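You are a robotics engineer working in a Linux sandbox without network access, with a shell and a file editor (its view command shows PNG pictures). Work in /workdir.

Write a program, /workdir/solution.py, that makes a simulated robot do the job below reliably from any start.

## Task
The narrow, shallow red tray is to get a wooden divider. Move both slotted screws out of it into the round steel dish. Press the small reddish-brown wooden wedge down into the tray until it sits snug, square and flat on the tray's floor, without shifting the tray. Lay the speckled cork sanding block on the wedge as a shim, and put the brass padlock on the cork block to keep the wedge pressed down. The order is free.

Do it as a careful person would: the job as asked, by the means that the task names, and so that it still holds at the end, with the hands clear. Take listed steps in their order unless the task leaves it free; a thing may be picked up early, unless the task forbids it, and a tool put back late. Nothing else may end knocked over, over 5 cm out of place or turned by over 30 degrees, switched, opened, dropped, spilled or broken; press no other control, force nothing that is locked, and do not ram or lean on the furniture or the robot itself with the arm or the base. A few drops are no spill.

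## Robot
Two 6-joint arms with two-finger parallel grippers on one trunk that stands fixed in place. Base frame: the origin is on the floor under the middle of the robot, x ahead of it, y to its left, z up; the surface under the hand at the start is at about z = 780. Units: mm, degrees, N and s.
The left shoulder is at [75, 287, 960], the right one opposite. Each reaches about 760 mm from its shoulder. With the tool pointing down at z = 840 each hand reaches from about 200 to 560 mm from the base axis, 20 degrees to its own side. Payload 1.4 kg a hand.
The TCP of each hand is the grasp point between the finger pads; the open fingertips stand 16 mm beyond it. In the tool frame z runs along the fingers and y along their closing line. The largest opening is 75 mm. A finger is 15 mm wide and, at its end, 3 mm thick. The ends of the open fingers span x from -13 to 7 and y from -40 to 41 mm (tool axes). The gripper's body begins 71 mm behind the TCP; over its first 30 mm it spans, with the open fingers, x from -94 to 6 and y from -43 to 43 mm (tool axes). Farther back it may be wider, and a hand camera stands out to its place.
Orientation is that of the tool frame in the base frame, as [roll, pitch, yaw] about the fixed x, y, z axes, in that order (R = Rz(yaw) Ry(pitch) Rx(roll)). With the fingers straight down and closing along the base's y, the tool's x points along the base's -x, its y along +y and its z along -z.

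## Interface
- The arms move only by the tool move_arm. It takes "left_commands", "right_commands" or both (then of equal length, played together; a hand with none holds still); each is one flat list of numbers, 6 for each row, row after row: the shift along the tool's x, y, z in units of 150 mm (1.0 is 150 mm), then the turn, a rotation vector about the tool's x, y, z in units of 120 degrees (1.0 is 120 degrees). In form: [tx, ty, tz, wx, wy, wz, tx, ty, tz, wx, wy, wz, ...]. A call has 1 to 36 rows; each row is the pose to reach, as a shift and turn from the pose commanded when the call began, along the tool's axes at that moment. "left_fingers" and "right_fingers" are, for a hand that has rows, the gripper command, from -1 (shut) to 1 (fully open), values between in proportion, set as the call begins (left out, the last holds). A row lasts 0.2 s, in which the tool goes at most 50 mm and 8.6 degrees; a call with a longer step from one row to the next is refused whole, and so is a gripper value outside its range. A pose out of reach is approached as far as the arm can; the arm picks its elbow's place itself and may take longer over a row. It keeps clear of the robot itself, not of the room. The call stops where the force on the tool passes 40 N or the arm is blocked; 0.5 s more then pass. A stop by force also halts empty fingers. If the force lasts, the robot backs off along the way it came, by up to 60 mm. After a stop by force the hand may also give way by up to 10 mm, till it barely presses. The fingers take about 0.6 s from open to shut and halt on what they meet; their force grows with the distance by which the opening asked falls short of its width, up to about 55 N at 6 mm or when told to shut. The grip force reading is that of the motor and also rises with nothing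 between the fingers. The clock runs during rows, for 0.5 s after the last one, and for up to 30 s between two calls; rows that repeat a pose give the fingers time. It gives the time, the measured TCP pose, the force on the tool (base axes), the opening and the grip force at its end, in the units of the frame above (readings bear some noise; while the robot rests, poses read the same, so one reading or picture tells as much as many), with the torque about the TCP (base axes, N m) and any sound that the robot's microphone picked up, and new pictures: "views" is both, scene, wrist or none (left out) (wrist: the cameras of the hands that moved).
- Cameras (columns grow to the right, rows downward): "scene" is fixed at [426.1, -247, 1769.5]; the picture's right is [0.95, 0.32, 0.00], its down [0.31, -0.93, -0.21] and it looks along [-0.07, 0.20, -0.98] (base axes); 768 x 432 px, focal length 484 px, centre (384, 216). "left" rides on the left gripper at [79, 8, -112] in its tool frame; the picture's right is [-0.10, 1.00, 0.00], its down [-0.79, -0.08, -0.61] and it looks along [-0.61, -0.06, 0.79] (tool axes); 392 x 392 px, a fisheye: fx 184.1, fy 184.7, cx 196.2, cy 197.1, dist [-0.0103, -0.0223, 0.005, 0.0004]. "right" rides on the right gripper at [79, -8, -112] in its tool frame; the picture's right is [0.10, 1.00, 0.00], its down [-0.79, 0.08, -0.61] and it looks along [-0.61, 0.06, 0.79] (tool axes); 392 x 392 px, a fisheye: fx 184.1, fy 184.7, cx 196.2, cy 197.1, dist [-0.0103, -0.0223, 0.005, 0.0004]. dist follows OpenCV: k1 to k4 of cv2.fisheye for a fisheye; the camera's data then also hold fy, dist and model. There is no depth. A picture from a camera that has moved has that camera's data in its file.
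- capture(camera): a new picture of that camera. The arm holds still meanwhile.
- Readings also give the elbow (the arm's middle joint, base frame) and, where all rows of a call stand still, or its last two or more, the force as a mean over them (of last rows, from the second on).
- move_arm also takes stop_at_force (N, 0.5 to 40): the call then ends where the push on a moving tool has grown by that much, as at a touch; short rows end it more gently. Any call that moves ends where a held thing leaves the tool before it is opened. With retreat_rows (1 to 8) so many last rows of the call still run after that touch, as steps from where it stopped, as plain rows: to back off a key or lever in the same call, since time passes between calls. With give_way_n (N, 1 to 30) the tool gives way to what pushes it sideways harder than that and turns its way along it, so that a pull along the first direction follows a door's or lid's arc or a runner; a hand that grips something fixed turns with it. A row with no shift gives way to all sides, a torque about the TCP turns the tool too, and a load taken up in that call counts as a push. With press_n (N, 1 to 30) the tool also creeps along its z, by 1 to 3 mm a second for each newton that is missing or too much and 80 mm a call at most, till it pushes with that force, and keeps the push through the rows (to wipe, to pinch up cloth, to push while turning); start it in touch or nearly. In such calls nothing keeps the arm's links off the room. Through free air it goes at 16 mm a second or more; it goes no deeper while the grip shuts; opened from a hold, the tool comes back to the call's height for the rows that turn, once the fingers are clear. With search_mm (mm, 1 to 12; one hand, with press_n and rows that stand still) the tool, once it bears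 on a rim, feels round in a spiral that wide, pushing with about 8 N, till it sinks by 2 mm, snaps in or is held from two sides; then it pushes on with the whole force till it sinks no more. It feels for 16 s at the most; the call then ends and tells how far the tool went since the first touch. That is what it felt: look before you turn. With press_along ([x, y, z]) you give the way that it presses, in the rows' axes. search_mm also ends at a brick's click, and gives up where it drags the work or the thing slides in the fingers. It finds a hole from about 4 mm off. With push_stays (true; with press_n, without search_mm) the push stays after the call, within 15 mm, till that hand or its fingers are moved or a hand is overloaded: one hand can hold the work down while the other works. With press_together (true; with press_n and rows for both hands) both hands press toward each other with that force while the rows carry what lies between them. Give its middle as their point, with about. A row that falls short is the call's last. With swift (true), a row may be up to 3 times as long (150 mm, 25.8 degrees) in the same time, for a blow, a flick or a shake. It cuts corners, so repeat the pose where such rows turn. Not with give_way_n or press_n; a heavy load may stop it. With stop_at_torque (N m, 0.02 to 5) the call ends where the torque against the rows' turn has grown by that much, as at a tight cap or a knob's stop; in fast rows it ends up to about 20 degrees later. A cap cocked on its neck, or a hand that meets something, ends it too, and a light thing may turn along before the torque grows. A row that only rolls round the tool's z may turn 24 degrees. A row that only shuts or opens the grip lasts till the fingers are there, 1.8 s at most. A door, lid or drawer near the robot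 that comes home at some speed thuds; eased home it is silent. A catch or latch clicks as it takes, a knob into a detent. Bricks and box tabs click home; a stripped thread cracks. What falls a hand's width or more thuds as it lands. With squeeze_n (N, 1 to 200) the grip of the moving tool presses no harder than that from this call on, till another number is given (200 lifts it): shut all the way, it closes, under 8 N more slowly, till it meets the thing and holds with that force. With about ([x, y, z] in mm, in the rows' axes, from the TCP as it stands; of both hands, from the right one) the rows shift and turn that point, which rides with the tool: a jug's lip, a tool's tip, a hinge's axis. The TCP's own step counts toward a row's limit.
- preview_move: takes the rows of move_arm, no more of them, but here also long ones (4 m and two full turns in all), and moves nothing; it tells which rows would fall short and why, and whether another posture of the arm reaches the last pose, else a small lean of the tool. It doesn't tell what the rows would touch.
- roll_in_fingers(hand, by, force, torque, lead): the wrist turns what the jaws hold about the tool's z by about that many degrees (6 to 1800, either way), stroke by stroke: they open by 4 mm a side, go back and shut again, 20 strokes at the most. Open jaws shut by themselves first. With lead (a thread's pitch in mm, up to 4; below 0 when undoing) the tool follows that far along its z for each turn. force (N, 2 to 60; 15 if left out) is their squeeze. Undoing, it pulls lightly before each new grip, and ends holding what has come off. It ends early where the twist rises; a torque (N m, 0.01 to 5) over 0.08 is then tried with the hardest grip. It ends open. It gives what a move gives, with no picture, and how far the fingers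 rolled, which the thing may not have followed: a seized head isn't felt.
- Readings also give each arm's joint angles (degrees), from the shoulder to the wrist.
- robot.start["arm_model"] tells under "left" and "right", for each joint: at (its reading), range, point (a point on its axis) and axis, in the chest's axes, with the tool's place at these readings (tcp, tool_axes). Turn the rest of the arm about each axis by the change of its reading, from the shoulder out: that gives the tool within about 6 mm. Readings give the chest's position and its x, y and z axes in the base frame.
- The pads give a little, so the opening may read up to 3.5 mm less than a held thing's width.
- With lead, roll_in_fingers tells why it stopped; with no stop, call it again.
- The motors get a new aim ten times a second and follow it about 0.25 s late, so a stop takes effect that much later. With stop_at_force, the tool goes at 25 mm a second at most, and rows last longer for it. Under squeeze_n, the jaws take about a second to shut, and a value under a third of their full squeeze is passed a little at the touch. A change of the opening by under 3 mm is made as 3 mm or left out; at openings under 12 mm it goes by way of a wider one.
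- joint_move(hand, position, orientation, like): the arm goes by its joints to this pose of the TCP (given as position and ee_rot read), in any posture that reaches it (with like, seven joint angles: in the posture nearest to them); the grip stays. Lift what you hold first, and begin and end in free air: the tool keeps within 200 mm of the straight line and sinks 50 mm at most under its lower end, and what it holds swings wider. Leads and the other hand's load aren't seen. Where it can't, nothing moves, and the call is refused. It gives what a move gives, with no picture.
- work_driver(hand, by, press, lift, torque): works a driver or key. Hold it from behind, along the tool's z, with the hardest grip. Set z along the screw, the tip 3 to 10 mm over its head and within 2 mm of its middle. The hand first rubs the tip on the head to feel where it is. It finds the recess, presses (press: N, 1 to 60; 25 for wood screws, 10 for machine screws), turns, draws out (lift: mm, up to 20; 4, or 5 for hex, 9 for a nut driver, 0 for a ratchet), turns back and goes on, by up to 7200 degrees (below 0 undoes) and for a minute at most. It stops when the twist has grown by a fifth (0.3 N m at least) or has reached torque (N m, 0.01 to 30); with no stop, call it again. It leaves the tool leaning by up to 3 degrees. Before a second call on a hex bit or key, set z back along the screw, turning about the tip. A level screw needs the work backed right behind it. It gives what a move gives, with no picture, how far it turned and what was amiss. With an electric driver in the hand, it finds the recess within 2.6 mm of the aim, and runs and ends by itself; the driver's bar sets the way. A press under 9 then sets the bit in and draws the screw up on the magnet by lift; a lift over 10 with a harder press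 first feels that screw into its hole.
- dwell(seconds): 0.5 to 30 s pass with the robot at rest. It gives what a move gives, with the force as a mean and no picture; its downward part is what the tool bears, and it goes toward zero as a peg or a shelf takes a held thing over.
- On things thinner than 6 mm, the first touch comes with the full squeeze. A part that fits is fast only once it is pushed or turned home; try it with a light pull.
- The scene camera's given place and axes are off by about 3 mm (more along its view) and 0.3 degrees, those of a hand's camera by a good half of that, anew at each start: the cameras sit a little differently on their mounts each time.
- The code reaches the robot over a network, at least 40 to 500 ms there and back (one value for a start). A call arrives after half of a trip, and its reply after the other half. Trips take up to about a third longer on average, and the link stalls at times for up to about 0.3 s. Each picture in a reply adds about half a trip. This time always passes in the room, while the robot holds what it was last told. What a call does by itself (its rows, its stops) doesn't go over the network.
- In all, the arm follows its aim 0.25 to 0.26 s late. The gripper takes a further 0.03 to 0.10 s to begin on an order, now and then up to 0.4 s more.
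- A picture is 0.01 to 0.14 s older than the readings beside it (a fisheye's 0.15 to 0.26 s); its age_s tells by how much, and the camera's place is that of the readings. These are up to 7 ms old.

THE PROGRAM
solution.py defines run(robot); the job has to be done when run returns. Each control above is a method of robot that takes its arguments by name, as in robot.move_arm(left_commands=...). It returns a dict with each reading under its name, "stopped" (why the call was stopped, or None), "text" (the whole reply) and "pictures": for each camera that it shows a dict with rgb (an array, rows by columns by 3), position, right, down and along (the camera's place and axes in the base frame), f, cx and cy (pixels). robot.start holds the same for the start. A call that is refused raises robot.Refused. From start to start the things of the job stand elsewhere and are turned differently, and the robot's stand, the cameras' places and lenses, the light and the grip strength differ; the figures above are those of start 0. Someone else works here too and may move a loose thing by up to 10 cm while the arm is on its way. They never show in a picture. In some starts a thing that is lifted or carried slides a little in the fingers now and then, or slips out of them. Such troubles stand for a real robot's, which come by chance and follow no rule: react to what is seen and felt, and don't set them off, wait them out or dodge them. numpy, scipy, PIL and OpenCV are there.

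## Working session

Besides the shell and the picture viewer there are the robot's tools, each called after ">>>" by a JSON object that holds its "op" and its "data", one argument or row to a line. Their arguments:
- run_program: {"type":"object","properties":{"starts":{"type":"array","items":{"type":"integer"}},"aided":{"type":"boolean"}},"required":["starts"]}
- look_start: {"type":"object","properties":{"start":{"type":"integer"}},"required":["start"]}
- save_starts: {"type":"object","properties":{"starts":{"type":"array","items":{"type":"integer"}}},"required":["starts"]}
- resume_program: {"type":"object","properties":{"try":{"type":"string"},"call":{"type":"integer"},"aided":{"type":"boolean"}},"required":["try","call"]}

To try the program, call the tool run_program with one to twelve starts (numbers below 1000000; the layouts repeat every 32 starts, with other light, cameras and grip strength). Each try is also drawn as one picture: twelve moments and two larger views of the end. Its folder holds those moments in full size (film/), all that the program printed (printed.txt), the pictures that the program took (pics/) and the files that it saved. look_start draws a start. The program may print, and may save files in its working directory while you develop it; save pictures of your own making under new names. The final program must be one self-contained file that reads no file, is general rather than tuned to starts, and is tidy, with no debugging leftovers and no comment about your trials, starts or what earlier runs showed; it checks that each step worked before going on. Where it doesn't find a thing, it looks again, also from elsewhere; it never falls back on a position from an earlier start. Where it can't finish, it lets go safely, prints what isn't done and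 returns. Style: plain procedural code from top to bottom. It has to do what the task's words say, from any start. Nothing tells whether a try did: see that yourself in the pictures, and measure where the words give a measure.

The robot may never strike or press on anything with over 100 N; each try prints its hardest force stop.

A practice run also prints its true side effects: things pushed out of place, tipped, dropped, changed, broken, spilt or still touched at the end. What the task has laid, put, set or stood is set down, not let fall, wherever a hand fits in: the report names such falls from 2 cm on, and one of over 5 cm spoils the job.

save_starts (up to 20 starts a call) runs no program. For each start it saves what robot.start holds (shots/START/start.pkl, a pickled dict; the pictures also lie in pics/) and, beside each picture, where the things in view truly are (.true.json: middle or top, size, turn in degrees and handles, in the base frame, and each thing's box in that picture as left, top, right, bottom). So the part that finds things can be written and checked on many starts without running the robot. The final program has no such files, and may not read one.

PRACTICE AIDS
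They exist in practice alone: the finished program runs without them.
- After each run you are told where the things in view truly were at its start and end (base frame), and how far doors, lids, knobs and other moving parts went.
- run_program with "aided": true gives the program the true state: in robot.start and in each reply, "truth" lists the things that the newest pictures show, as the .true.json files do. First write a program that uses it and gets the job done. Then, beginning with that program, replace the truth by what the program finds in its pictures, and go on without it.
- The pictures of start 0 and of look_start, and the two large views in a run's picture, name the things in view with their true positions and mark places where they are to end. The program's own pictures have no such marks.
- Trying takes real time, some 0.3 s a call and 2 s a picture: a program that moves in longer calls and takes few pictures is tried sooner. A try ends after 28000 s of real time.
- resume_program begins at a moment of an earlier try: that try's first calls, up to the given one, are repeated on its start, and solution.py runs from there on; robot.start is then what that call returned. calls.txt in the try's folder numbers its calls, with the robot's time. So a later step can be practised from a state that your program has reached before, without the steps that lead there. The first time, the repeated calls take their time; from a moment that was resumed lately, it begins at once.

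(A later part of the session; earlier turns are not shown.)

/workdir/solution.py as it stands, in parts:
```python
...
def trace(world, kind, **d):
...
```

```bash
cd /workdir; cat src/f_plan.py src/g_move.py src/h_find.py
```

```text
# ---------------------------------------------------------------- choosing arms and grips

# Ways to grip: the point between the pads and the hand's heading in the thing's frame, the width there, and a cost.
GRIPS = {"wedge": [((1, 2.5), 75, 45.5, 0), ((2, 1.5), 3, 37, 4)],
         "cork": [((0, 0), 0, 62, 0), ((-18, 0), 0, 62, 5), ((18, 0), 0, 62, 5)],
         "padlock": [((0, 2), 90, 40, 0)]}
TIP_HEIGHT = {"screw": 6, "wedge": 9, "cork": 10, "padlock": 4.5}
SQUEEZE = {"screw": 12, "wedge": 30, "cork": 25, "padlock": 35}
LEANS = (-20, -10, 0, 10, 18, 24, 30, 35, 39, 43)
HEADINGS = range(-180, 180, 15)


def box_points(xs, ys, zs):
    return np.stack(np.meshgrid(xs, ys, zs), -1).reshape(-1, 3).astype(float)


HAND_BODY = np.vstack([box_points([70, 88, 106], [-28, -14, 0, 14, 28], [-138, -121, -104]),
                       box_points([-94, -44, 6], [-43, 0, 43], [-101, -71])])


def finger_points(gap):
    """Points on both fingers. They touch a little beyond where they are seen to end."""
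    corners = np.vstack([finger_corners(gap, side) for side in (1, -1)]) + 2.4 * UP
    return np.concatenate([corners, (corners + np.roll(corners, 1, 1))[:, ::2] / 2], 1).reshape(-1, 3)


def tips_at(point, heading, lean, depth=0.0):
    """The tool pose that has the fingertips as low as the point, and the pads' lowest depth mm around it."""
    axes = tool_pose(np.zeros(3), heading, lean)[:3, :3]
    pinch, lowest = axes @ [0, 0, 18 - 0.55 * depth], (finger_points(0) @ axes[2]).min()
    return pose(point - np.array([pinch[0], pinch[1], lowest]), axes=axes)


TIP_POSES = np.array([tips_at(np.zeros(3), heading, lean, 5) for heading in HEADINGS for lean in LEANS[2:]])


def underside(name, frame):
    corners = np.vstack(SHAPES[name].get("rings", SHAPES[name]["corners"]))
    return carry(frame, corners)[:, 2].min()


def grips_on(name, frame):
    """Ways to grip a thing: tool poses, the thing's poses in the tool frame once gripped, widths, openings and costs.
    A hand canted sideways reaches farther, and rolls the thing into line with its pads."""
    lying, frame = frame, frame if name == "screw" else pose(frame[:3, 3], yaw_of(frame))
    floor, depth = underside(name, frame), SHAPES[name]["height"] - TIP_HEIGHT[name]
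    tips, cants = floor + TIP_HEIGHT[name], (0,)
    if name != "screw":
        cants = (0, -10, 10, -15, 15) if name == "cork" else (0, -9, 9)
        ways = [(carry(frame, [*point, 0]), yaw_of(frame) + heading + back, width, cost)
                for point, heading, width, cost in GRIPS[name] for back in (0, 180)]
    elif abs(frame[2, 2]) > 0.7:
        ways = [(frame[:3, 3], heading, 10, 0) for heading in HEADINGS]
    else:
        axis, tips = np.degrees(np.arctan2(frame[1, 2], frame[0, 2])), floor + 1.5
        ways = [(carry(frame, [0, 0, 4]), axis + slant + back, 10, abs(slant) / 12)
                for slant in (-40, -20, 0, 20, 40) for back in (0, 180)]
        ways += [(carry(frame, [0, aside, 0]), axis + back, 14, 5 + abs(aside) / 2) for aside in (-3, 0, 3) for back in (-90, 90)]
    grips = []
    for (point, heading, width, cost), lean, cant in itertools.product(ways, LEANS, cants):
        upright = tips_at([*point[:2], tips], heading, lean, depth)
        pinch = pose([*point[:2], tips + depth / 2], heading)
        tool = lying @ np.linalg.inv(frame) @ pinch @ pose(axes=turn([cant, 0, 0])) @ np.linalg.inv(pinch) @ upright
        cost += abs(cant) * (0.6 if name == "cork" else 1.5)
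        for opening, tight in ((min(75, width + 18), 0), (width + 9, 2.5)):
            grips.append((tool, np.linalg.inv(upright) @ frame, width, opening, cost + tight))
    return [np.array(column) for column in zip(*grips)]


def strain(arm, frames):
    """What it costs an arm to hold its tool at these poses. Stretched out it moves coarsely."""
    frames, error = np.array(frames), arm["error"]
    frames[:, :3, 3] += 15 * UP - error[9:12] - error[15:18] - frames[:, :3, :3] @ error[6:9]
    joints = joints_for(arm, frames) - error[:6]
    spare = spare_of(joints)
    lean = np.degrees(np.arccos(np.clip(-frames[:, 2, 2], -1, 1)))
    cost = (lean / 25) ** 2 + (np.maximum(55 - joints[:, 2], 0) / 14) ** 2 + (joints[:, 5] / 95) ** 4
    cost += (np.maximum(joints[:, 3] - 75, 0) / 10) ** 2 + 6 * ramp(spare, 10, 0) ** 2
    return np.where(spare > 0, cost, np.inf)


def obstacles(world, ignore=()):
    listed = list(world["things"].items()) + [("screw", frame) for frame in world["other screws"]]
    return [(name, frame) for name, frame in listed if not any(frame is world["things"].get(n) for n in ignore)]


def room_around(world, frames, points, ignore):
    """For each tool pose, the least distance from these points of the hand to a thing."""
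    spots = points @ frames[:, :3, :3].transpose(0, 2, 1) + frames[:, None, :3, 3]
    least = np.full(spots.shape[:2], np.inf)
    for name, frame in obstacles(world, ignore):
        local = carry(np.linalg.inv(frame), spots)
        near = (abs(local) < abs(SHAPES[name]["corners"]).max(0) + 50).all(-1)
        for normals, offsets in SHAPES[name]["solids"]:
            least[near] = np.minimum(least[near], (local[near] @ normals.T - offsets).max(1))
    return least.min(1), spots[..., 2].min(1) - BENCH


def effort(world, arm, frames, gap, ignore):
    """The strain of these tool poses, and more where the hand comes close to something."""
    frames = np.asarray(frames)
    cost = strain(arm, frames)
    able = np.isfinite(cost)
    if able.any():
        fingers = room_around(world, frames[able], finger_points(gap), ignore)[0]
        body = np.minimum(*room_around(world, frames[able], HAND_BODY, ()))
        cost[able] += np.where((fingers > 0) & (body > 5), 3 * ramp(fingers, 7, 0) ** 2 + 4 * ramp(body, 25, 5) ** 2, np.inf)
    return cost


def wedge_middle(world):
    return carry(world["things"]["wedge"], [0.5, 0.8, 0])


def places_for(world, name):
    """The poses in which a thing may end, with their costs. The wedge spans the tray as a divider."""
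    things, height = world["things"], SHAPES[name]["height"]
    tray = things["tray"]
    if name == "wedge":
        return [(pose([*tray[:2, 3], TRAY_FLOOR + height / 2], yaw_of(tray) + yaw), 0) for yaw in (-90, 90)]
    middle = pose([*wedge_middle(world)[:2], RESTS_AT[name] + height / 2], yaw_of(tray))
    balance = pose([0, -7 if name == "padlock" else 0, 0])
    return [(middle @ pose(yaw=yaw) @ balance, 0.6 * (yaw % 90 != 0)) for yaw in HEADINGS]


def tips_over(point):
    """Tool poses of all headings and leans with the fingertips at this point."""
    return TIP_POSES + pose(point) - np.eye(4)


def endings(world, name, in_hand, spot):
    """The tool poses that leave a held thing in its place, or on the given spot of the bench, with their costs."""
    if name == "screw" and spot is not None:
        return tips_over(spot[:3, 3] + UP), np.zeros(len(TIP_POSES))
    if name == "screw":
        offsets = np.vstack([circle(7, 4), circle(27, 8)])
        points = level(world["things"]["dish"][:2, 3] + offsets, DISH_FLOOR + 16)
        taken = [any(apart(pose(point), other) < 9 for other in world["in dish"]) for point in points]
        costs = np.linalg.norm(offsets, axis=1) / 7 - 1 + 3 * np.array(taken)
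        return np.vstack([tips_over(point) for point in points]), np.repeat(costs, len(TIP_POSES))
    frames, costs = zip(*(places_for(world, name) if spot is None else [(spot, 0)]))
    return np.array(frames) @ np.linalg.inv(in_hand), np.array(costs, float)


def ending_costs(world, arm, name, in_hand, width, spot):
    frames, costs = endings(world, name, in_hand, spot)
    return costs + effort(world, arm, frames, width + 4, (name, GOES_TO[name]) if spot is None else (name,))


def best_plan(world, name, frame, spot=None):
    """The cheapest way to take a thing from this pose to its place, or to the spot."""
    tools, in_hands, widths, openings, costs = grips_on(name, frame)
    best = {"cost": np.inf}
    for arm in world["arms"].values():
        taking = costs.astype(float)
        for opening in set(openings):
            taking[openings == opening] += effort(world, arm, tools[openings == opening], opening, (name,))
        for index in np.argsort(taking)[:1 if name == "screw" else None]:
            if taking[index] >= best["cost"]:
                break
            cost = taking[index] + ending_costs(world, arm, name, in_hands[index], widths[index], spot).min()
            if cost < best["cost"]:
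                best = {"cost": cost, "name": name, "arm": arm, "grip": np.linalg.inv(frame) @ tools[index],
                        "in_hand": in_hands[index], "width": widths[index], "opening": openings[index], "spot": spot}
    return best


def free_spots(world, name):
    """Spots of bare bench with room for the thing and the fingers, the most central first."""
    grid = bench_grid(10)
    bare = sample(world["overview"]["like"]["bench"], project(world["overview"], grid)) > 0.5
    bare = cv2.medianBlur(bare.astype(np.uint8), 3)
    for other, frame in obstacles(world, (name,)):
        corners = (carry(frame, SHAPES[other]["corners"])[:, :2] - grid[0, 0, :2]) / 10
        cv2.fillConvexPoly(bare, cv2.convexHull(corners.round().astype(np.int32)), 0)
    room = 10 * cv2.distanceTransform(np.pad(bare, 1), cv2.DIST_L2, 5)[1:-1, 1:-1]
    spots = grid[room > np.linalg.norm(SHAPES[name]["outline"], axis=1).max() + 20]
    chosen = []
    for spot in sorted(spots, key=lambda spot: np.hypot(spot[0] - 350, 0.7 * spot[1])):
        if len(chosen) < 4 and all(np.linalg.norm(spot - other) > 70 for other in chosen):
            chosen.append(spot)
    return chosen


def plan_transfer(world, name, aside):
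    """Chooses arm and grip for a thing. If it is to go aside, or no single grip will do, it is put on a free spot."""
    frame = world["things"][name]
    best = {"cost": np.inf} if aside else best_plan(world, name, frame)
    for point in free_spots(world, name) if best["cost"] > 11 else []:
        for yaw in range(0, 1 if name == "screw" else YAW_RANGE[name], 30):
            spot = pose(point + UP * SHAPES[name]["height"] / 2, yaw)
            plan = best_plan(world, name, frame, spot)
            if plan["cost"] + 4 < best["cost"]:
                plan["cost"] += 4 + best_plan(world, name, spot)["cost"]
                best = plan if plan["cost"] < best["cost"] else best
    trace(world, "plan", name=name, plan=best)
    return best if np.isfinite(best["cost"]) else None


# ---------------------------------------------------------------- moving and looking

def run_path(world, arm, frames, **options):
    """Takes the tool through these poses and looks. The view tells under "stopped" what cut the move short."""
    reply = follow(world["robot"], arm, [reading_for(arm, frame) for frame in frames], views="wrist", **options)
    return {**look(world, arm, reply["pictures"].get(arm["hand"])), "stopped": reply["stopped"]}


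def line(start, end, step):
    change = change_between(start, end)
    count = int(max(np.linalg.norm(change[:3]) / step, np.linalg.norm(change[3:]) / 4)) + 2
    return [nudged(start, change * share) for share in np.linspace(0, 1, count + 1)[1:]]


def glide(world, arm, goal, **options):
    return run_path(world, arm, line(true_tool(arm), goal, 7), **options)


def lift_needed(world, arm, frame, clear):
    """By how much this tool pose is too low for the hand and its load to pass clear over everything."""
    points = np.vstack([HAND_BODY, finger_points(arm["gap"])])
    if arm["held"]:
        corners = SHAPES[arm["held"]]["corners"]
        corners = np.vstack([corners, SHAPES[arm["held"]].get("shackle", corners)])
        between = (corners[:, None] * 3 + corners[None]).reshape(-1, 3) / 4
        points = np.vstack([points, carry(arm["in_hand"], between)])
    points = carry(frame, points)
    need = BENCH + 35 - points[:, 2].min()
    for name, other in obstacles(world):
        local = carry(np.linalg.inv(other), points)
        top = carry(other, SHAPES[name]["corners"])[:, 2].max()
        for normals, offsets in SHAPES[name]["solids"]:
            over = (local @ normals[:-2].T - offsets[:-2]).max(1) < 30
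            need = max(need, np.max(top + clear - points[over, 2], initial=need))
    return max(need, 0.0)


def travel(world, arm, goal, **options):
    """Goes straight across to the goal, or swings there by the joints if the straight way is out of reach.
    An empty hand passes high over the things, a load is carried low."""
    start, last = true_tool(arm), joints_for(arm, reading_for(arm, goal))[0]
    count = int(max(apart(start, goal) / 20, abs(last - arm["joints"]).max() / 5)) + 2
    swung = np.array([true_tool(arm, joints) for joints in np.linspace(arm["joints"], last, count)])
    frames = swung.copy()
    frames[:, :3, 3] = np.linspace(start[:3, 3], goal[:3, 3], count)
    spare = spare_of(joints_for(arm, [reading_for(arm, frame) for frame in frames]))
    if spare.min() < min(spare[0], spare[-1], 20) - 2:
        frames[:, :2, 3] = swung[:, :2, 3]
    lifts = np.array([lift_needed(world, arm, frame, 15 if arm["held"] else 35) for frame in frames])
    lifts = (lifts - 8 * np.maximum(abs(np.arange(count) - np.arange(count)[:, None]) - 1, 0)).max(1)
    frames = [lifted(frame, lift) for frame, lift in zip(frames, lifts)]
    return run_path(world, arm, line(start, frames[0], 12) + frames[1:] + line(frames[-1], goal, 12), **options)


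def set_fingers(world, arm, gap, **options):
    return send(world["robot"], arm, [], fingers=gap, **options)


def park(world, hands=("left", "right")):
    """Takes these arms out of the way and out of the scene camera's view."""
    for hand in hands:
        arm = world["arms"][hand]
        aside = tool_pose([260, 440 if hand == "left" else -440, 990], 0, 10)
        if apart(true_tool(arm), aside) > 40:
            if true_tool(arm)[2, 3] < BENCH + 110:
                glide(world, arm, lifted(true_tool(arm), BENCH + 120 - true_tool(arm)[2, 3]))
            travel(world, arm, aside)


def take_turn(world, arm):
    park(world, [hand for hand in world["arms"] if hand != arm["hand"]])


def viewpoint(world, point, height, arms=None):
    """An arm, and a tool pose this high from which its camera has a steep view of the point."""
    best = (np.inf, None, None)
    for arm in arms or world["arms"].values():
        way = point[:2] - arm["base"][:2]
        heading = np.degrees(np.arctan2(way[1], way[0]))
        for back in range(0, 200, 25):
            frames = [tool_pose([*(point[:2] - back * unit(way)), height], heading, lean) for lean in (0, 10, 20, 30)]
            costs = strain(arm, frames) + (back / 50) ** 2 + 2 * (apart(true_tool(arm), frames[0]) > 200)
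            if costs.min() < best[0]:
                best = (costs.min(), arm, frames[costs.argmin()])
    return best[1:]


def inspect(world, point, height=BENCH + 90):
    """Looks at a point from close by, with the open hand that gets there best."""
    arm, frame = viewpoint(world, point, height)
    if arm is None:
        return look_from_above(world)
    take_turn(world, arm)
    return travel(world, arm, frame, fingers=75)


# ---------------------------------------------------------------- finding things

LEANING = np.array([5, 5, 5, 8, 8, 5.0])


def floors_for(world, name):
    """The heights on which a thing may rest, each with the thing that it then rests on."""
    things = world["things"]
    below = RESTS_ON.get(name)
    if below not in things:
        return [(BENCH, None)]
    return [(BENCH, None), (TRAY_FLOOR if below == "tray" else things[below][2, 3] + SHAPES[below]["height"] / 2, below)]


def is_over(name, frame, other, place):
    """Whether some part of a thing's outline is over another thing."""
    corners = carry(frame, level(SHAPES[name]["outline"], 0))
    points = np.vstack([corners, (corners + np.roll(corners, 1, 0)) / 2, frame[:3, 3]])
    return any(is_within(pose(point), place, other, 2) for point in points)


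def leaning_poses(view, name, frame, others):
    """Poses near this one in which a thing that has fallen may lean on another, each with its likeness."""
    found = []
    for tilt in ((0, 0, 0), (9, 0, 0), (-9, 0, 0), (0, 9, 0), (0, -9, 0)):
        start = pose(on_plane(view, project(view, frame[:3, 3]), frame[2, 3] + 4), axes=frame[:3, :3] @ turn(tilt))
        found.append(refine(view, name, start, others, LEANING, (7, 5, 5) + FINE))
    return [(score, leaning) for score, leaning in found
            if 4 < tilt_of(leaning) < 30 and underside(name, leaning) > underside(name, frame) - 3]


def spot_thing(world, view, name, near=None, radius=0.0):
    """Searches a view for a thing, and puts it on the map if it is there."""
    things = world["things"]
    others = {other: things[other] for other in THINGS if other in things and other != name}
    under = list(others) if name in RESTS_ON else []
    best = (0.55, None, None)
    for floor, below in floors_for(world, name):
        area = (near, radius) if below is None else (others[below][:3, 3], 70)
        trials = [(score, frame) for score, frame in search(view, name, others, *area, floor)
                  if view["arm"] or not any(name == other and apart(frame, place) < 20 for other, place in world["mistakes"])]
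        for rank, (score, frame) in enumerate(sorted(trials, key=lambda trial: -trial[0])):
            on = {other for other in under if is_within(frame, others[other], other, 8)}
            if score > best[0] and (below in on if below else not on):
                best = (score, frame, ROUGH if not below else [12, 12, 1.5, 2, 2, 10])
            if view["arm"] and rank < 3 and any(is_over(name, frame, other, others[other]) for other in under):
                for score, leaning in leaning_poses(view, name, frame, others):
                    best = (score - 0.06, leaning, LEANING) if score - 0.06 > best[0] else best
    trace(world, "spot", name=name, score=best[0], frame=best[1], view=view)
    if best[1] is not None:
        enter(world, name, *best[1:])
        look_again(world, view)
    return best[1] is not None


def is_covered(world, name):
    """The things that the map has on top of this one."""
    things = world["things"]
    return [other for other in ("padlock", "cork", "wedge") if other in things and name in things
            and underside(other, things[other]) > things[name][2, 3] - 4 and other != name
            and things[other][2, 3] > things[name][2, 3] and is_over(other, things[other], name, things[name])]


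def survey(world):
    """Looks over the whole bench with the arms out of the way, for whatever isn't where the map has it."""
    park(world)
    view = world["overview"] = look_from_above(world)
    for name in THINGS:
        if name not in view["seen"] and not is_covered(world, name):
            spot_thing(world, view, name)
    return view


def sight(world, view, name):
    """Whether the view shows the thing, where the map has it or moved from there, maybe with what it lies on."""
    things = world["things"]
    if name == "screw":
        return sight_screw(world, view)
    if name not in view["seen"]:
        below = RESTS_ON.get(name)
        if below in things and name in is_covered(world, below):
            sight(world, view, below)
        spot_thing(world, view, name, things[name][:3, 3], 150)
    return name in view["seen"]


def find(world, name, trail=()):
    """Finds a thing that isn't where the map has it: along its trail, then in the overview, then all over the bench."""
    world["things"].pop(name, None)
    sweep = [np.array([x, y, BENCH]) for x in (380, 560) for y in (0, -180, 180, -360, 360)]
    for point in [*trail, None, *sweep]:
        if point is None:
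            survey(world)
        else:
            spot_thing(world, inspect(world, point, BENCH + 135), name, point, 200)
        if name in world["things"]:
            return
    raise RuntimeError(f"the {name} can't be found")


def view_of(world, name, height):
    """A close view that shows the thing."""
    for _ in range(3):
        if name not in world["things"]:
            find(world, name)
        point = world["things"][name][:3, 3]
        view = inspect(world, point, height)
        if sight(world, view, name) and apart(world["things"][name], pose(point)) < 30:
            return view
        if name not in view["seen"]:
            world["mistakes"].append((name, world["things"].pop(name)))
    raise RuntimeError(f"the {name} can't be seen from close by")


def screws_in(world, view, near, least):
    """The screws that a view shows in the tray or on the bench around a point, the best match first."""
    things, found = {name: frame for name, frame in world["things"].items() if name in THINGS}, []

    def can_be(spot, below):
        if below:
            return is_within(pose(spot), things[below], below, -4)
        return not hidden(spot + level(circle(2, 4), 0), view["pose"][:3, 3], None, things).any()

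    for floor, below in floors_for(world, "screw"):
        spots = [spot for spot in blobs(view, "screw", floor + 5, near, 130, 80) if can_be(spot, below)]
        trials = [search_screw(view, spot, floor, 7) for spot in spots[:8]]
        found += [(score, frame) for score, frame in trials if can_be(frame[:3, 3], below)]
    chosen = []
    for score, frame in sorted(found, key=lambda trial: -trial[0]):
        if score > least and all(apart(frame, other) > 12 for other in chosen):
            chosen.append(frame)
    trace(world, "screws", found=found, view=view)
    return chosen


def sight_screw(world, view):
    score, frame = match_screw(view, world["things"]["screw"], 8)
    trace(world, "screw", score=score, frame=frame)
    if score > 0.7:
        world["things"]["screw"] = frame
    return score > 0.4


def find_screws(world):
    """The screws that are still to be moved: where one may have been left, or in the tray, or anywhere around it.
    Once two are in the dish, a look into the tray only confirms that it is empty."""
    def in_and_by_tray(height, least):
        return screws_in(world, view_of(world, "tray", height), world["things"]["tray"][:3, 3], least)

    if len(world["in dish"]) >= 2:
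        return [screw for screw in in_and_by_tray(BENCH + 90, 0.82) if is_within(screw, world["things"]["tray"], "tray")]
    around = level(world["things"]["tray"][:2, 3] + circle(120, 6), BENCH)
    for points, height, least in ((world["trail"], 90, 0.82), (world["trail"], 65, 0.72), (around, 90, 0.8)):
        for point in [*points, None]:
            screws = (in_and_by_tray(BENCH + height, least) if point is None else
                      screws_in(world, inspect(world, point, BENCH + height), point, least))
            if screws:
                return screws
    return []
```

```bash
cd /workdir; cat src/i_hand.py src/j_job.py; cat dev/x_trace.py dev/x_drop.py
```

```text
# ---------------------------------------------------------------- taking and putting

def is_close(miss, side, limits):
    """Whether a miss is within the limits: level and square to side, along side, in height, and in yaw."""
    side = unit(side[:2])
    return (abs(np.array([miss[:2] @ [-side[1], side[0]], miss[:2] @ side, miss[2], miss[5]])) < limits).all()


def rise(world, arm, height, **options):
    return glide(world, arm, lifted(true_tool(arm), height), **options)


def holds(world, arm, width, view=None):
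    """Whether the jaws still have the thing between them. After a stop they are first given time to shut."""
    if view is not None and view["stopped"]:
        set_fingers(world, arm, 0, hold=6)
    return (2.0 if arm["held"] == "screw" else width - 7) < arm["gap"] < width + 7


def give_up_hold(world, plan):
    arm = plan["arm"]
    arm["held"] = None
    set_fingers(world, arm, plan["opening"])
    rise(world, arm, 50)


def take(world, plan):
    """Grips a thing and lifts it. If it isn't as expected, the hand ends open and above it."""
    arm, name, grip, width = plan["arm"], plan["name"], plan["grip"], plan["width"]
    things, planned = world["things"], world["things"][name]
    above = SHAPES[name]["height"] - TIP_HEIGHT[name] + 9
    take_turn(world, arm)
    view = travel(world, arm, lifted(planned @ grip, 60), fingers=75)
    for height, limits in ((60, [12, 12, 12, 8]), (above, [3, 2.5, 3.5, 3]), (0, [3, 2.5, 2, 3])):
        for attempt in range(7):
            shaded = name == "screw" and height == 0
            found = (shaded or sight(world, view, name)) and not view["stopped"]
            if not found or apart(things[name], planned) > (25 if height == 60 else 7):
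                rise(world, arm, 70 - height)
                return "moved" if found else "lost"
            goal = lifted(things[name] @ grip, height)
            miss = change_between(goal, true_tool(arm))
            trace(world, "miss", what=f"take {name} {height:.0f}", miss=miss, goal=goal, arm=arm)
            if is_close(miss, goal[:3, 1], np.multiply(limits, 1 + 0.15 * attempt)):
                break
            view = glide(world, arm, goal, fingers=plan["opening"])
        planned = things[name]

    set_fingers(world, arm, 0, squeeze_n=SQUEEZE[name])
    offset = (goal[:3, 3] - true_tool(arm)[:3, 3]) @ goal[:3, :3] * [1, 0, 1]
    arm.update(held=name, in_hand=pose(offset) @ plan["in_hand"], slack=spread([1.5, 1.5, 1.5, 2, 2, 4]))
    plan["origin"] = things.pop(name)
    trace(world, "grip", arm=arm)
    if holds(world, arm, width) and holds(world, arm, width, rise(world, arm, 20)):
        return "held"
    give_up_hold(world, plan)
    return "dropped"


def bear_down(world, arm, depth):
    """Lets the tool sink by depth, or else push straight down on what it meets."""
    give, sinks = give_of(arm)
    start = arm["joints"] + arm["lag"]
    reply = send(world["robot"], arm, np.linspace(start, start + give * depth / sinks, 4)[1:], views="wrist")
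    return {**look(world, arm, reply["pictures"].get(arm["hand"])), "stopped": reply["stopped"]}


def put(world, plan):
    """Carries what the hand holds to its place, or to the plan's spot, sets it down and lets go."""
    arm, name, width, spot = plan["arm"], plan["name"], plan["width"], plan["spot"]
    below = GOES_TO[name] if spot is None else None
    snug = below == "tray"

    def goal_at(height):
        return lifted(endings(world, name, arm["in_hand"], spot)[0][way], height)

    # The cork would hide the wedge from right above it, so the first look at that is from the side.
    way, sighted = None, False
    for attempt in range(5):
        costs = ending_costs(world, arm, name, arm["in_hand"], width, spot)
        way = way if way is not None and costs[way] < costs.min() + 2 else costs.argmin()
        goal = goal_at(25)
        if sighted and apart(goal, true_tool(arm)) < 12:
            break
        if below and (attempt == 4 or not np.isfinite(costs[way])):
            return "no place"
        if below == "wedge" and not sighted:
            sides = [pose(shift * goal[:3, 1]) @ goal for shift in (-80, 80)]
            goal = sides[np.argmin(strain(arm, sides) + [apart(side, true_tool(arm)) / 60 for side in sides])]
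        view = travel(world, arm, goal)
        if not holds(world, arm, width, view):
            return "dropped"
        sighted = below is None or (sighted and below == "wedge") or sight(world, view, below)
        if not sighted:
            sight(world, look_from_above(world), below)

    for height, limits in ((25, [8, 8, 8, 6]), (12, [3, 1.3, 3, 1.5] if snug else [3, 3, 3.5, 4])):
        for attempt in range(9):
            if not holds(world, arm, width, view):
                return "dropped"
            goal = goal_at(height)
            miss = change_between(goal, true_tool(arm))
            trace(world, "miss", what=f"put {name} {height:.0f}", miss=miss, goal=goal, arm=arm)
            if is_close(miss, world["things"]["tray"][:3, 1], np.multiply(limits, 1 + 0.1 * attempt)):
                break
            view = glide(world, arm, goal)

    view = glide(world, arm, goal_at(1), touching=True)
    for _ in range(0 if name == "screw" else 3):
        miss = change_between(goal_at(0), true_tool(arm))
        trace(world, "miss", what=f"put {name} down", miss=miss, goal=goal_at(0), arm=arm)
        if miss[2] < 1 or view["stopped"]:
            break
        view = bear_down(world, arm, min(miss[2], 4) + 1)
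    if not holds(world, arm, width, view):
        return "dropped"

    frame, rest = true_tool(arm) @ arm["in_hand"], goal_at(0) @ arm["in_hand"]
    set_fingers(world, arm, arm["gap"] + (7 if snug else 11))
    arm["held"] = None
    if name != "screw":
        enter(world, name, pose([*frame[:2, 3], rest[2, 3]], yaw_of(frame)), [2, 2, 1, 2, 2, 3])
    elif below:
        world["in dish"].append(frame)
    rise(world, arm, 22)
    view = rise(world, arm, 25, fingers=75)
    trace(world, "placed", name=name, view=view, arm=arm)
    return "placed" if name == "screw" or sight(world, view, name) else "lost"


def press_wedge(world):
    """Pushes straight down on the wedge with shut fingertips. Tells whether the push was firm."""
    def over_wedge():
        return tips_over(wedge_middle(world) + UP * SHAPES["wedge"]["height"] / 2)

    costs = {hand: effort(world, arm, over_wedge(), 0, ("wedge",)) + (apart(true_tool(arm), over_wedge()[0]) > 150)
             for hand, arm in world["arms"].items()}
    hand = min(costs, key=lambda hand: costs[hand].min())
    arm, way = world["arms"][hand], costs[hand].argmin()
    take_turn(world, arm)
    if not sight(world, travel(world, arm, lifted(over_wedge()[way], 40), fingers=75), "wedge"):
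        return False
    glide(world, arm, lifted(over_wedge()[way], 16), fingers=0)
    glide(world, arm, lifted(over_wedge()[way], 5))

    start, (give, _) = arm["joints"] + arm["lag"], give_of(arm)
    for force in (5, 11):
        reply = send(world["robot"], arm, np.linspace(arm["joints"] + arm["lag"], start + force * give, 5)[1:], hold=4)
        trace(world, "press", arm=arm, force=force)
        steady = not reply["stopped"] and apart(true_tool(arm), over_wedge()[way]) < 10
        if not steady:
            break
    firm = steady and arm["force"][2] > 6
    if firm:
        send(world["robot"], arm, start + np.outer([14, 17, 20, 22, 22, 22, 19, 16, 13, 10, 7, 4, 2, 0], give))
    if not firm or abs(arm["joints"] + arm["lag"] - start).max() > 0.1:
        send(world["robot"], arm, np.linspace(arm["joints"] + arm["lag"], start, 9)[1:])
    trace(world, "press", arm=arm, force=1)
    rise(world, arm, 20)
    view = rise(world, arm, 20, fingers=75)
    trace(world, "press", arm=arm, force=0)
    return sight(world, view, "wedge") and firm


# ---------------------------------------------------------------- the job

STACK = ("wedge", "cork", "padlock")


def is_placed(world, name):
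    """Whether the map has the thing flat in its place."""
    things = world["things"]
    if name not in things or RESTS_ON[name] not in things or "wedge" not in things:
        return False
    frame = things[name]
    place = min((place for place, _ in places_for(world, name)), key=lambda place: abs(wrap(yaw_of(place) - yaw_of(frame))))
    miss = change_between(place, frame)
    trace(world, "check", name=name, miss=miss)
    return apart(place, frame) < 10 and abs(miss[2]) < 3.5 and tilt_of(frame) < 5 and (name != "wedge" or abs(miss[5]) < 5)


def transfer(world, name, aside=False):
    """One attempt to take a thing to its place. Gives points near which it has to be sought if it got lost."""
    plan = plan_transfer(world, name, aside)
    if plan is None and name != "screw":
        view_of(world, name, BENCH + 135)
        plan = plan_transfer(world, name, aside)
    if plan is None:
        raise RuntimeError(f"the {name} can't be gripped where it lies")
    arm, start = plan["arm"], world["things"][name]
    outcome = take(world, plan)
    if outcome == "held":
        outcome = put(world, plan)
        unsure = outcome == "no place"
        if unsure:
            plan["spot"] = plan["origin"]
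            outcome = put(world, plan)
        if outcome == "dropped":
            give_up_hold(world, plan)
        if unsure:
            view_of(world, GOES_TO[name], BENCH + 135)
    elif outcome == "lost":
        world["mistakes"].append((name, start))
    trace(world, "outcome", name=name, outcome=outcome)
    if outcome == "placed" and name == "screw" and plan["spot"] is not None:
        return [plan["spot"][:3, 3]]
    if outcome in ("lost", "dropped"):
        end = true_tool(arm)
        return list(np.linspace(end[:3, 3], start[:3, 3], int(apart(start, end) / 120 + 1.5)))
    return []


def find_containers(world):
    survey(world)
    for name in ("tray", "dish"):
        if name not in world["things"]:
            find(world, name)


def clear_tray(world):
    """Moves screws into the dish until no more are found."""
    for _ in range(10):
        screws = find_screws(world)
        if not screws:
            return
        world["things"]["screw"], world["other screws"] = screws[0], screws[1:]
        world["trail"] = transfer(world, "screw") + world["trail"]
        world["things"].pop("screw", None)
        world["other screws"] = []
    if len(world["in dish"]) < 2:
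        raise RuntimeError("a screw can't be got into the dish")


def build_stack(world):
    """Does the lowest step of the stack that isn't done, again and again, and checks it all at the end."""
    checked, presses = False, 0
    for _ in range(24):
        name = next((name for name in STACK if not is_placed(world, name)), None)
        if name != "wedge" and not world["pressed"] and presses < 3 and not is_covered(world, "wedge"):
            world["pressed"], presses = press_wedge(world), presses + 1
        elif name is None and checked:
            return
        elif name is None:
            sight(world, view_of(world, "cork", BENCH + 140), "padlock")
            checked = True
        elif name not in world["things"]:
            find(world, name)
        else:
            top = (is_covered(world, name) + [name])[0]
            world["pressed"] &= top != "wedge"
            checked = False
            trail = transfer(world, top, aside=top != name)
            if trail:
                find(world, top, trail)


def let_go(world):
    """Lowers what a hand still holds until it rests, opens that hand, and takes both arms away."""
    for arm in world["arms"].values():
        if arm["held"]:
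            height = underside(arm["held"], true_tool(arm) @ arm["in_hand"]) - BENCH
            rise(world, arm, -height, touching=True, stop_at_force=15)
            set_fingers(world, arm, arm["gap"] + 11)
            arm["held"] = None
            rise(world, arm, 50)
    park(world)


def report(world):
    steps = {"both screws in the dish": len(world["in dish"]) >= 2,
             "the wedge square and flat in the tray": is_placed(world, "wedge"),
             "the wedge pressed down": world["pressed"],
             "the cork block on the wedge": is_placed(world, "cork"),
             "the padlock on the cork block": is_placed(world, "padlock")}
    missing = [step for step, done in steps.items() if not done]
    print("Not done: " + "; ".join(missing) + "." if missing else "The job is done.")


def run(robot):
    world = new_world(robot)
    try:
        find_containers(world)
        clear_tray(world)
        build_stack(world)
    except Exception as trouble:
        trace(world, "error")
        print("Stopped:", trouble)
    let_go(world)
    report(world)


import pickle, traceback
np.set_printoptions(precision=1, suppress=True, linewidth=200)
_N = {'red screw tray': 'tray', 'steel dish': 'dish', 'wood offcut': 'wedge', 'sanding block': 'cork', 'padlock': 'padlock'}
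_L = {"n": 0, "truth": None, "log": None, "t": 0, "looks": [], "pic": 0}
def _p(*a):
    print(f"{_L['n']:3d} {_L['t']:5.1f}", *a, file=_L["log"], flush=True)
def _true():
    o = {}
    for t in _L["truth"] or []:
        if t['name'] in _N:
            n = _N[t['name']]; T = pose(t['centre'], t['yaw'])
            o[n] = (T @ pose([0, -13.5, 0.5]) if n == 'padlock' else T, t['tilt'])
    return o
def _f(T): return f"{T[:3,3]} yaw {yaw_of(T):.1f} tilt {tilt_of(T):.1f}"
def trace(world, kind, **d):
    if kind == "fit":
        r = d["result"]; chi = r["change"] @ np.linalg.solve(d["prior"] + 1e-6 * np.eye(len(d["prior"])), r["change"])
        _p("    fit", f"chi {chi:.0f}", r["change"][:6], " ".join(f"{n[:3]}{m[0]:.2f}/{m[1]}" for n, m in r["met"].items()))
    elif kind == "look":
        a = d["arm"]; v = d["view"]; tt = _true()
        errs = " ".join(f"{n[:3]}{np.r_[(v['seen'][n]-tt[n][0])[:3,3], wrap(yaw_of(v['seen'][n])-yaw_of(tt[n][0]), YAW_RANGE[n])]}" for n in v["seen"] if n in tt)
        _p("   look", _L["pic"], a["hand"][0], true_tool(a)[:3, 3], "gap", a["gap"], "F", a["force"], errs)
        _L["looks"].append(dict(n=_L["n"], pic=_L["pic"], hand=a["hand"], pose=v["pose"], seen=dict(v["seen"]), things=dict(world["things"]), tool=true_tool(a), gap=a["gap"], mount=a["mount"], held=a["held"], in_hand=a.get("in_hand"), lens={k: v[k] for k in ("dist", "focal", "centre")}, jpg=cv2.imencode(".png", v["rgb"].astype(np.uint8))[1], truth=_L["truth"]))
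    elif kind == "miss": _p("  miss", d["what"], d["miss"], f"elbow {d['arm']['joints'][2]:.0f}")
    elif kind == "plan":
        P = d["plan"]; T = world["things"][d["name"]]
        if "arm" in P: G = T @ P["grip"]; _p("PLAN", d["name"], f"{P['cost']:.1f}", _f(T), P["arm"]["hand"], f"lean {180-tilt_of(G):.0f} cant {np.degrees(np.arcsin(G[2,1])):.0f}", P["width"], None if P["spot"] is None else _f(P["spot"]))
        else: _p("PLAN none", d["name"], _f(T))
    elif kind == "spot": _p(" spot", d["name"], f"{d['score']:.2f}", d["frame"] is not None and _f(d["frame"]))
    elif kind == "screws": _p(" screws", [f"{s:.2f} {_f(T)}" for s, T in d["found"] if s > .45], [t['centre'] for t in _L["truth"] or [] if t['name'] == 'slotted screw'])
    elif kind == "screw": _p("   screw", f"{d['score']:.2f}", d["frame"][:3, 3])
    elif kind == "error": traceback.print_exc(file=_L["log"])
    elif kind == "grip": _p(" GRIP gap", d["arm"]["gap"])
    elif kind == "press": _p(" PRESS", d["force"], true_tool(d["arm"])[:3, 3], f"lean {180-tilt_of(true_tool(d['arm'])):.0f}", d["arm"]["force"], *[_f(T[0]) for n, T in _true().items() if n == "tray" and not d["force"]])
    elif kind == "placed": _p(" PLACED", d["name"], d["name"] in world["things"] and _f(world["things"][d["name"]]), list(d["view"]["seen"]))
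    else: _p(kind.upper(), {k: (np.round(v, 2) if isinstance(v, (float, np.ndarray)) else v) for k, v in d.items() if k not in ("view", "arm")})
class _Robot:
    def __init__(s, r): s.r = r; s.start = r.start; s.Refused = r.Refused
    def __getattr__(s, name):
        def call(**k):
            rep = getattr(s.r, name)(**k); _L["n"] += 1; _L["t"] = rep.get("t", _L["t"])
            if rep.get("pictures"): _L["pic"] += 1; _L["truth"] = rep.get("truth")
            rep.pop("truth", None)
            if rep.get("stopped"): _p("STOPPED", rep["stopped"])
            for key in rep:
                if "sound" in key and rep[key]: _p("SOUND", key, rep[key])
            return rep
        return call
_run = run
def run(robot):
    _L["log"] = open("log.txt", "w")
    try: _run(_Robot(robot))
    except Exception: traceback.print_exc(file=_L["log"]); print(traceback.format_exc()[-600:])
    _p("END"); _L["log"].close(); pickle.dump(_L["looks"], open("looks.pkl", "wb")); print("calls", _L["n"], "t", _L["t"])

_travel = travel; _dropped = set()
def travel(world, arm, goal, **o):
    name = arm["held"]
    if name and name not in _dropped:
        _dropped.add(name)
        rng = np.random.default_rng(int(abs(arm["mount"][0, 3]) * 1e4) + len(_dropped))
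        target = world["things"][GOES_TO[name]][:3, 3]
        way = unit((true_tool(arm)[:3, 3] - target) * [1, 1, 0])
        dist = rng.uniform(*{"screw": (55, 90), "wedge": (25, 60), "cork": (35, 80), "padlock": (30, 75)}[name])
        g = goal.copy(); g[:2, 3] = (target + way * dist)[:2]
        _travel(world, arm, g)
        _p("TESTDROP", name, round(dist))
        set_fingers(world, arm, arm["gap"] + 12); rise(world, arm, 15); set_fingers(world, arm, 0, hold=4)
        return {**look(world, arm), "stopped": "test"}
    return _travel(world, arm, goal, **o)
```

```bash
cd /workdir; cat > dev/final.sh <<'EOF'
#!/bin/bash
cd /workdir; cat src/[a-y]_*.py | grep -v '^\s*trace(' > solution.py; python -m py_compile solution.py && wc -l solution.py; grep -n "trace" solution.py; python -m pyflakes solution.py 2>/dev/null
EOF
chmod +x dev/final.sh; dev/final.sh; ls runs | tail -3; ls runs/$(ls runs | tail -1); cat dev/sm; cat dev/lg
```

```text
1633 solution.py
018_start46
018_start55
018_start61
calls.txt
film
film.png
log.txt
looks.pkl
pics
printed.txt
solution.py
#!/bin/bash
# one-line summary of each start of a run
for d in /workdir/runs/$1_start*; do echo -n "${d##*_start}: "; awk '/OUTCOME/{gsub(/[{}:,\x27]/,""); o=$5" "$7; if($7=="placed") printf "%s ", substr($5,1,3); else printf "[%s %s@%s] ", substr($5,1,3),$7,$1} /PLAN/{if($NF!="None") printf "(via) "} /STOPPED/{printf "STOP@%s ",$1} /SOUND/{printf "SOUND@%s ",$1} /Error/{printf "ERROR "} END{print ""}' $d/log.txt; done
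#!/bin/bash
# lg run_start [pattern] [from] [to]
f=$(ls -d /workdir/runs/$1 | head -1)/log.txt
awk -v a=${3:-0} -v b=${4:-9999} '($1+0>=a && $1+0<=b) || $1 !~ /^[0-9]+$/' $f | grep -E "${2:-PLAN|OUTCOME|STOP|SOUND|PRESS|GRIP|CHECK|spot|Error|File}" | sed -E 's/^ *([0-9]+) +[0-9.]+ /\1 /; s/  +/ /g; s/\[ /[/g; s/ \]/]/g; s/ tilt 0.0//g; s/array//g'"; s/'//g" | cut -c1-${W:-170}
```

```bash
cd /workdir/dev; ./sm 018; W=200 ./lg 018_start35 "." 117 123; echo; W=200 ./lg 018_start55 "." 116 122; echo;  W=200 ./lg 018_start61 "." 79 85
```

```text
35: [scr dropped@17] scr [scr lost@37] [wed dropped@65] wed [cor dropped@99] STOP@120 [cor lost@121] cor [pad dropped@148] (via) [cor moved@168] (via) cor wed cor pad 
46: [scr dropped@10] [scr dropped@24] [scr dropped@31] [scr lost@37] [scr lost@43] [scr lost@56] [scr lost@71] [scr lost@87] [scr lost@103] [scr lost@121] ERROR ERROR 
55: [scr dropped@17] scr scr [wed dropped@64] wed [cor moved@86] [cor dropped@99] cor STOP@119 [pad dropped@126] pad 
61: [scr dropped@17] scr [wed dropped@55] wed STOP@82 [cor dropped@89] cor [pad dropped@115] pad 
117 fit chi 12 [-0.6 0.9 0.7 0.2 -0. 0.5] tra0.96/23 cor0.71/27 wed1.00/20
117 fit chi 12 [-0.6 0.9 0.7 0.2 -0. 0.5] tra0.96/23 cor0.71/27 wed1.00/20
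117 look 94 r [474.9 -235.5 843.9] gap 74.8 F [-0.5 0.8 8.7] tra[-8. -1.1 -0. -0.9] cor[-9.9 1.8 -6. -0.1] wed[-8.1 -1.2 -0.8 0.4]
117 miss take cork 0 [-15.1 -38.2 35. -14.5 -10.7 -47.9] elbow 50
118 fit chi 8 [-0.8 0.5 0.3 0.1 0.1 0.3] tra1.00/23 cor0.79/27 wed0.95/19
118 fit chi 8 [-0.8 0.5 0.3 0.1 0.1 0.3] tra1.00/23 cor0.79/27 wed0.95/19
118 look 95 r [475.7 -234.7 842.5] gap 74.6 F [-7.3 0.1 13.2] tra[-8. -1. 0. -0.8] cor[-9.8 2.7 -6. -0.1] wed[-8.9 -1.3 -0.8 0.4]
118 miss take cork 0 [-14.4 -37.4 33.6 -15. -10.7 -48.2] elbow 49
119 fit chi 4 [-0.5 0.3 0.4 0.1 0.1 0.2] tra1.00/23 cor0.71/27 wed0.94/19
119 fit chi 4 [-0.5 0.3 0.4 0.1 0.1 0.2] tra1.00/23 cor0.71/27 wed0.94/19
119 look 96 r [476.8 -235. 841.5] gap 74.4 F [-8.1 1.1 19.1] tra[-8.1 -1. -0. -0.7] cor[-10.8 3.8 -5. -0.1] wed[-8.7 -1.4 -0.8 -0.6]
119 miss take cork 0 [-13.3 -37.7 32.6 -15.3 -10.9 -47.2] elbow 48
120 STOPPED stopped in row 9 (right hand): the force on the tool passed its limit at 40 N (the readings are from after the stop); the commanded pose is now the measured one
120 fit chi 16 [0.8 -0.7 -0.5 -0.3 0. -0.5] tra0.96/23 cor0.42/27 wed1.00/18
120 fit chi 21 [0.8 -0.6 -0.6 -0.3 0. -0.5] tra0.96/23 cor0.79/27 wed1.00/18
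120 look 97 r [476.4 -236.1 841.8] gap 74.8 F [3.3 2.2 2.7] tra[-8.2 -0.9 0. -0.8] cor[-9.5 -3.3 -0. -0.5] wed[-9.1 -2.1 -0.7 -0.6]
121 fit chi 10 [-0. -1.2 -0.4 -0.6 -0.2 0.2] tra0.88/32 cor0.81/29 wed0.94/16
121 fit chi 10 [-0. -1.2 -0.4 -0.6 -0.2 0.2] tra0.88/32 cor0.81/29 wed0.94/16
121 look 98 r [511.8 -224.2 900.] gap 75.0 F [-2.7 -1.1 -2.] tra[-8.1 -0.7 0. -0.4] cor[-9.8 -3.6 -0. -0.] wed[-9. -2. -0.8 -0.2]
121 OUTCOME {name: cork, outcome: lost}
122 fit chi 6 [-1.5 -0.7 -0.4 -0.7 0.7 -0.4] tra0.86/43 dis1.00/24 wed0.94/47 pad0.92/11
122 look 99 r [488. -226.9 912.1] gap 75.0 F [7.5 1.4 1.1] tra[-8.1 -0.7 -0. -0.6] dis[-9.1 -4.2 0. -0.1] wed[-8.6 -2. -0.7 -0.4] pad[-7.6 -1.2 -0. -0.2]
122 spot cork 0.81 [493.1 -206. 795.] yaw -172.4
122 fit chi 1 [-0.1 0.2 0.5 -0.1 0.1 -0.1] tra1.00/37 dis1.00/24 cor0.84/32 wed0.94/47 pad0.86/11
122 fit chi 1 [-0.1 0.2 0.5 -0.1 0.1 -0.1] tra1.00/37 dis1.00/24 cor0.84/32 wed0.94/47 pad0.86/11
122 look 99 r [487.9 -226.7 912.6] gap 75.0 F [7.5 1.4 1.1] tra[-8.1 -0.7 -0. -0.6] dis[-9. -4.2 0. -0.] cor[-10. -2.1 -0. -0.4] wed[-8.5 -1.9 -0.8 -0.4] pad[-7.6 -1.2 -0. -0.2]
122 CHECK {name: wedge, miss: ([-2.5, -0.2, -0.8, 0.8, -0.9, 1.2])}
122 CHECK {name: cork, miss: ([-22.6, -84.5, -22. , -0. , 0. , 6.2])}
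122 PLAN cork 7.5 [492. -206.1 795.] yaw -172.4 right lean 21 cant 10 62 None
123 fit chi 1 [0.3 -0.2 0.2 0. 0. -0.3] tra1.00/34 dis0.92/24 cor0.75/32 wed0.91/37
123 fit chi 1 [0.3 -0.2 0.2 0. 0. -0.3] tra1.00/34 dis0.92/24 cor0.75/32 wed0.91/37
123 look 100 r [489.1 -206.1 865.2] gap 75.0 F [1.8 0.3 1.] tra[-8.1 -0.6 -0. -0.6] dis[-9.1 -4.3 -0. 0.1] cor[-10. -2.2 0. -0.3] wed[-8.4 -1.9 -0.7 -0.4]
123 miss take cork 60 [-0.9 1.9 -3.7 0.6 0.2 -0.5] elbow 74
123 miss take cork 29 [-0.9 1.9 27.3 0.6 0.2 -0.5] elbow 74

116 fit chi 4 [0.1 0.3 0.7 0.1 0.2 -0.1] tra1.00/15 dis1.00/12 pad0.78/24
116 fit chi 4 [0.1 0.3 0.7 0.1 0.2 -0.1] tra1.00/15 dis1.00/12 pad0.78/24
116 look 89 r [556.8 -2.4 801.4] gap 57.6 F [-0.9 -0.8 1.2] tra[-6.9 0.8 -0. -0.2] dis[-8.5 -2.6 -0.1 0.4] pad[-7.2 0.6 0. -0.8]
116 miss take padlock 0 [-0.3 -0.9 -1. -0.1 0.3 -0.1] elbow 47
117 GRIP gap 39.3
118 fit chi 7 [-0.1 -0.3 -1. -0.1 -0. -0.1] tra1.00/15 dis1.00/14 cor0.90/20 pad0.75/12
118 fit chi 7 [-0.1 -0.3 -1. -0.1 -0. -0.1] tra1.00/15 dis1.00/14 cor0.90/20 pad0.75/12
118 look 90 r [551.6 -5.3 809.8] gap 39.3 F [-1.9 -1.4 -3.8] tra[-6.8 0.7 0. -0.2] dis[-8.4 -2.3 0.1 0.2] cor[-7.3 1.1 -0.7 -0.5] pad[-8.1 1.5 -1. -1.4]
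119 STOPPED stopped in row 8 (right hand): the held thing left the tool; the commanded pose is now the measured one
119 fit chi 3 [0.4 -0.8 0.5 0.1 0. 0.3] tra1.00/14 dis1.00/24 cor0.80/21
119 fit chi 3 [0.4 -0.8 0.5 0.1 0. 0.3] tra1.00/14 dis1.00/24 cor0.80/21
119 look 91 r [551.6 -28.6 875.9] gap 4.3 F [-2.4 -1.3 -0.9] tra[-6.8 0.8 -0. -0.1] dis[-8.3 -2.4 -0. -0.1] cor[-7.4 1.3 -0.7 -0.4]
119 TESTDROP padlock 70
121 fit chi 2 [-0.4 -0.3 -0.2 -0.1 0.1 0.1] tra1.00/14 dis1.00/24 cor0.76/21
121 fit chi 2 [-0.4 -0.3 -0.2 -0.1 0.1 0.1] tra1.00/14 dis1.00/24 cor0.76/21
121 look 92 r [551.3 -28.9 890.1] gap 16.0 F [-0.7 -0.4 -2.9] tra[-6.6 0.6 0. -0.1] dis[-8.3 -2.2 0. -0.3] cor[-7.5 1.3 -0.6 -0.3]

79 fit chi 1 [-0.2 0.1 0.3 -0.1 -0.1 -0.] cor0.79/27
79 fit chi 1 [-0.2 0.1 0.3 -0.1 -0.1 -0.] cor0.79/27
79 look 62 r [422. -350.6 810.8] gap 74.9 F [0.2 -0.2 2.] cor[3.5 -0.7 -0. 0.1]
79 miss take cork 0 [-0.6 1. 1.8 0. -0.2 -0.4] elbow 93
80 GRIP gap 61.2
81 fit chi 0 [0. 0. 0. 0. 0. 0.] cor0.78/20
81 fit chi 0 [0. 0. 0. 0. 0. 0.] cor0.78/20
81 look 63 r [421.2 -349.9 828.6] gap 61.2 F [-0.5 0. -3.4] cor[3.3 -0.2 0.5 0.7]
82 STOPPED stopped in row 10 (right hand): the held thing left the tool; the commanded pose is now the measured one
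82 fit chi 1 [-0.5 0.4 -0.3 -0.1 0.1 0.4] tra1.00/22 wed0.61/21
82 fit chi 1 [-0.5 0.4 -0.3 -0.1 0.1 0.4] tra1.00/22 wed0.61/21
82 look 64 r [450.3 -291.2 850.7] gap 12.9 F [1.3 0.2 -1.] tra[4.6 -0.4 -0. 0.2] wed[4.1 -0.8 -0.4 -0.3]
82 TESTDROP cork 72
84 fit chi 0 [-0.2 0. -0.1 -0.1 -0. 0.] tra1.00/23 wed0.65/23
84 fit chi 0 [-0.2 0. -0.1 -0.1 -0. 0.] tra1.00/23 wed0.65/23
84 look 65 r [449.1 -291. 863.3] gap 24.8 F [-0.2 -0.6 -2.4] tra[4.6 -0.4 -0. 0.3] wed[4.2 -0.8 -0.4 -0.3]
```

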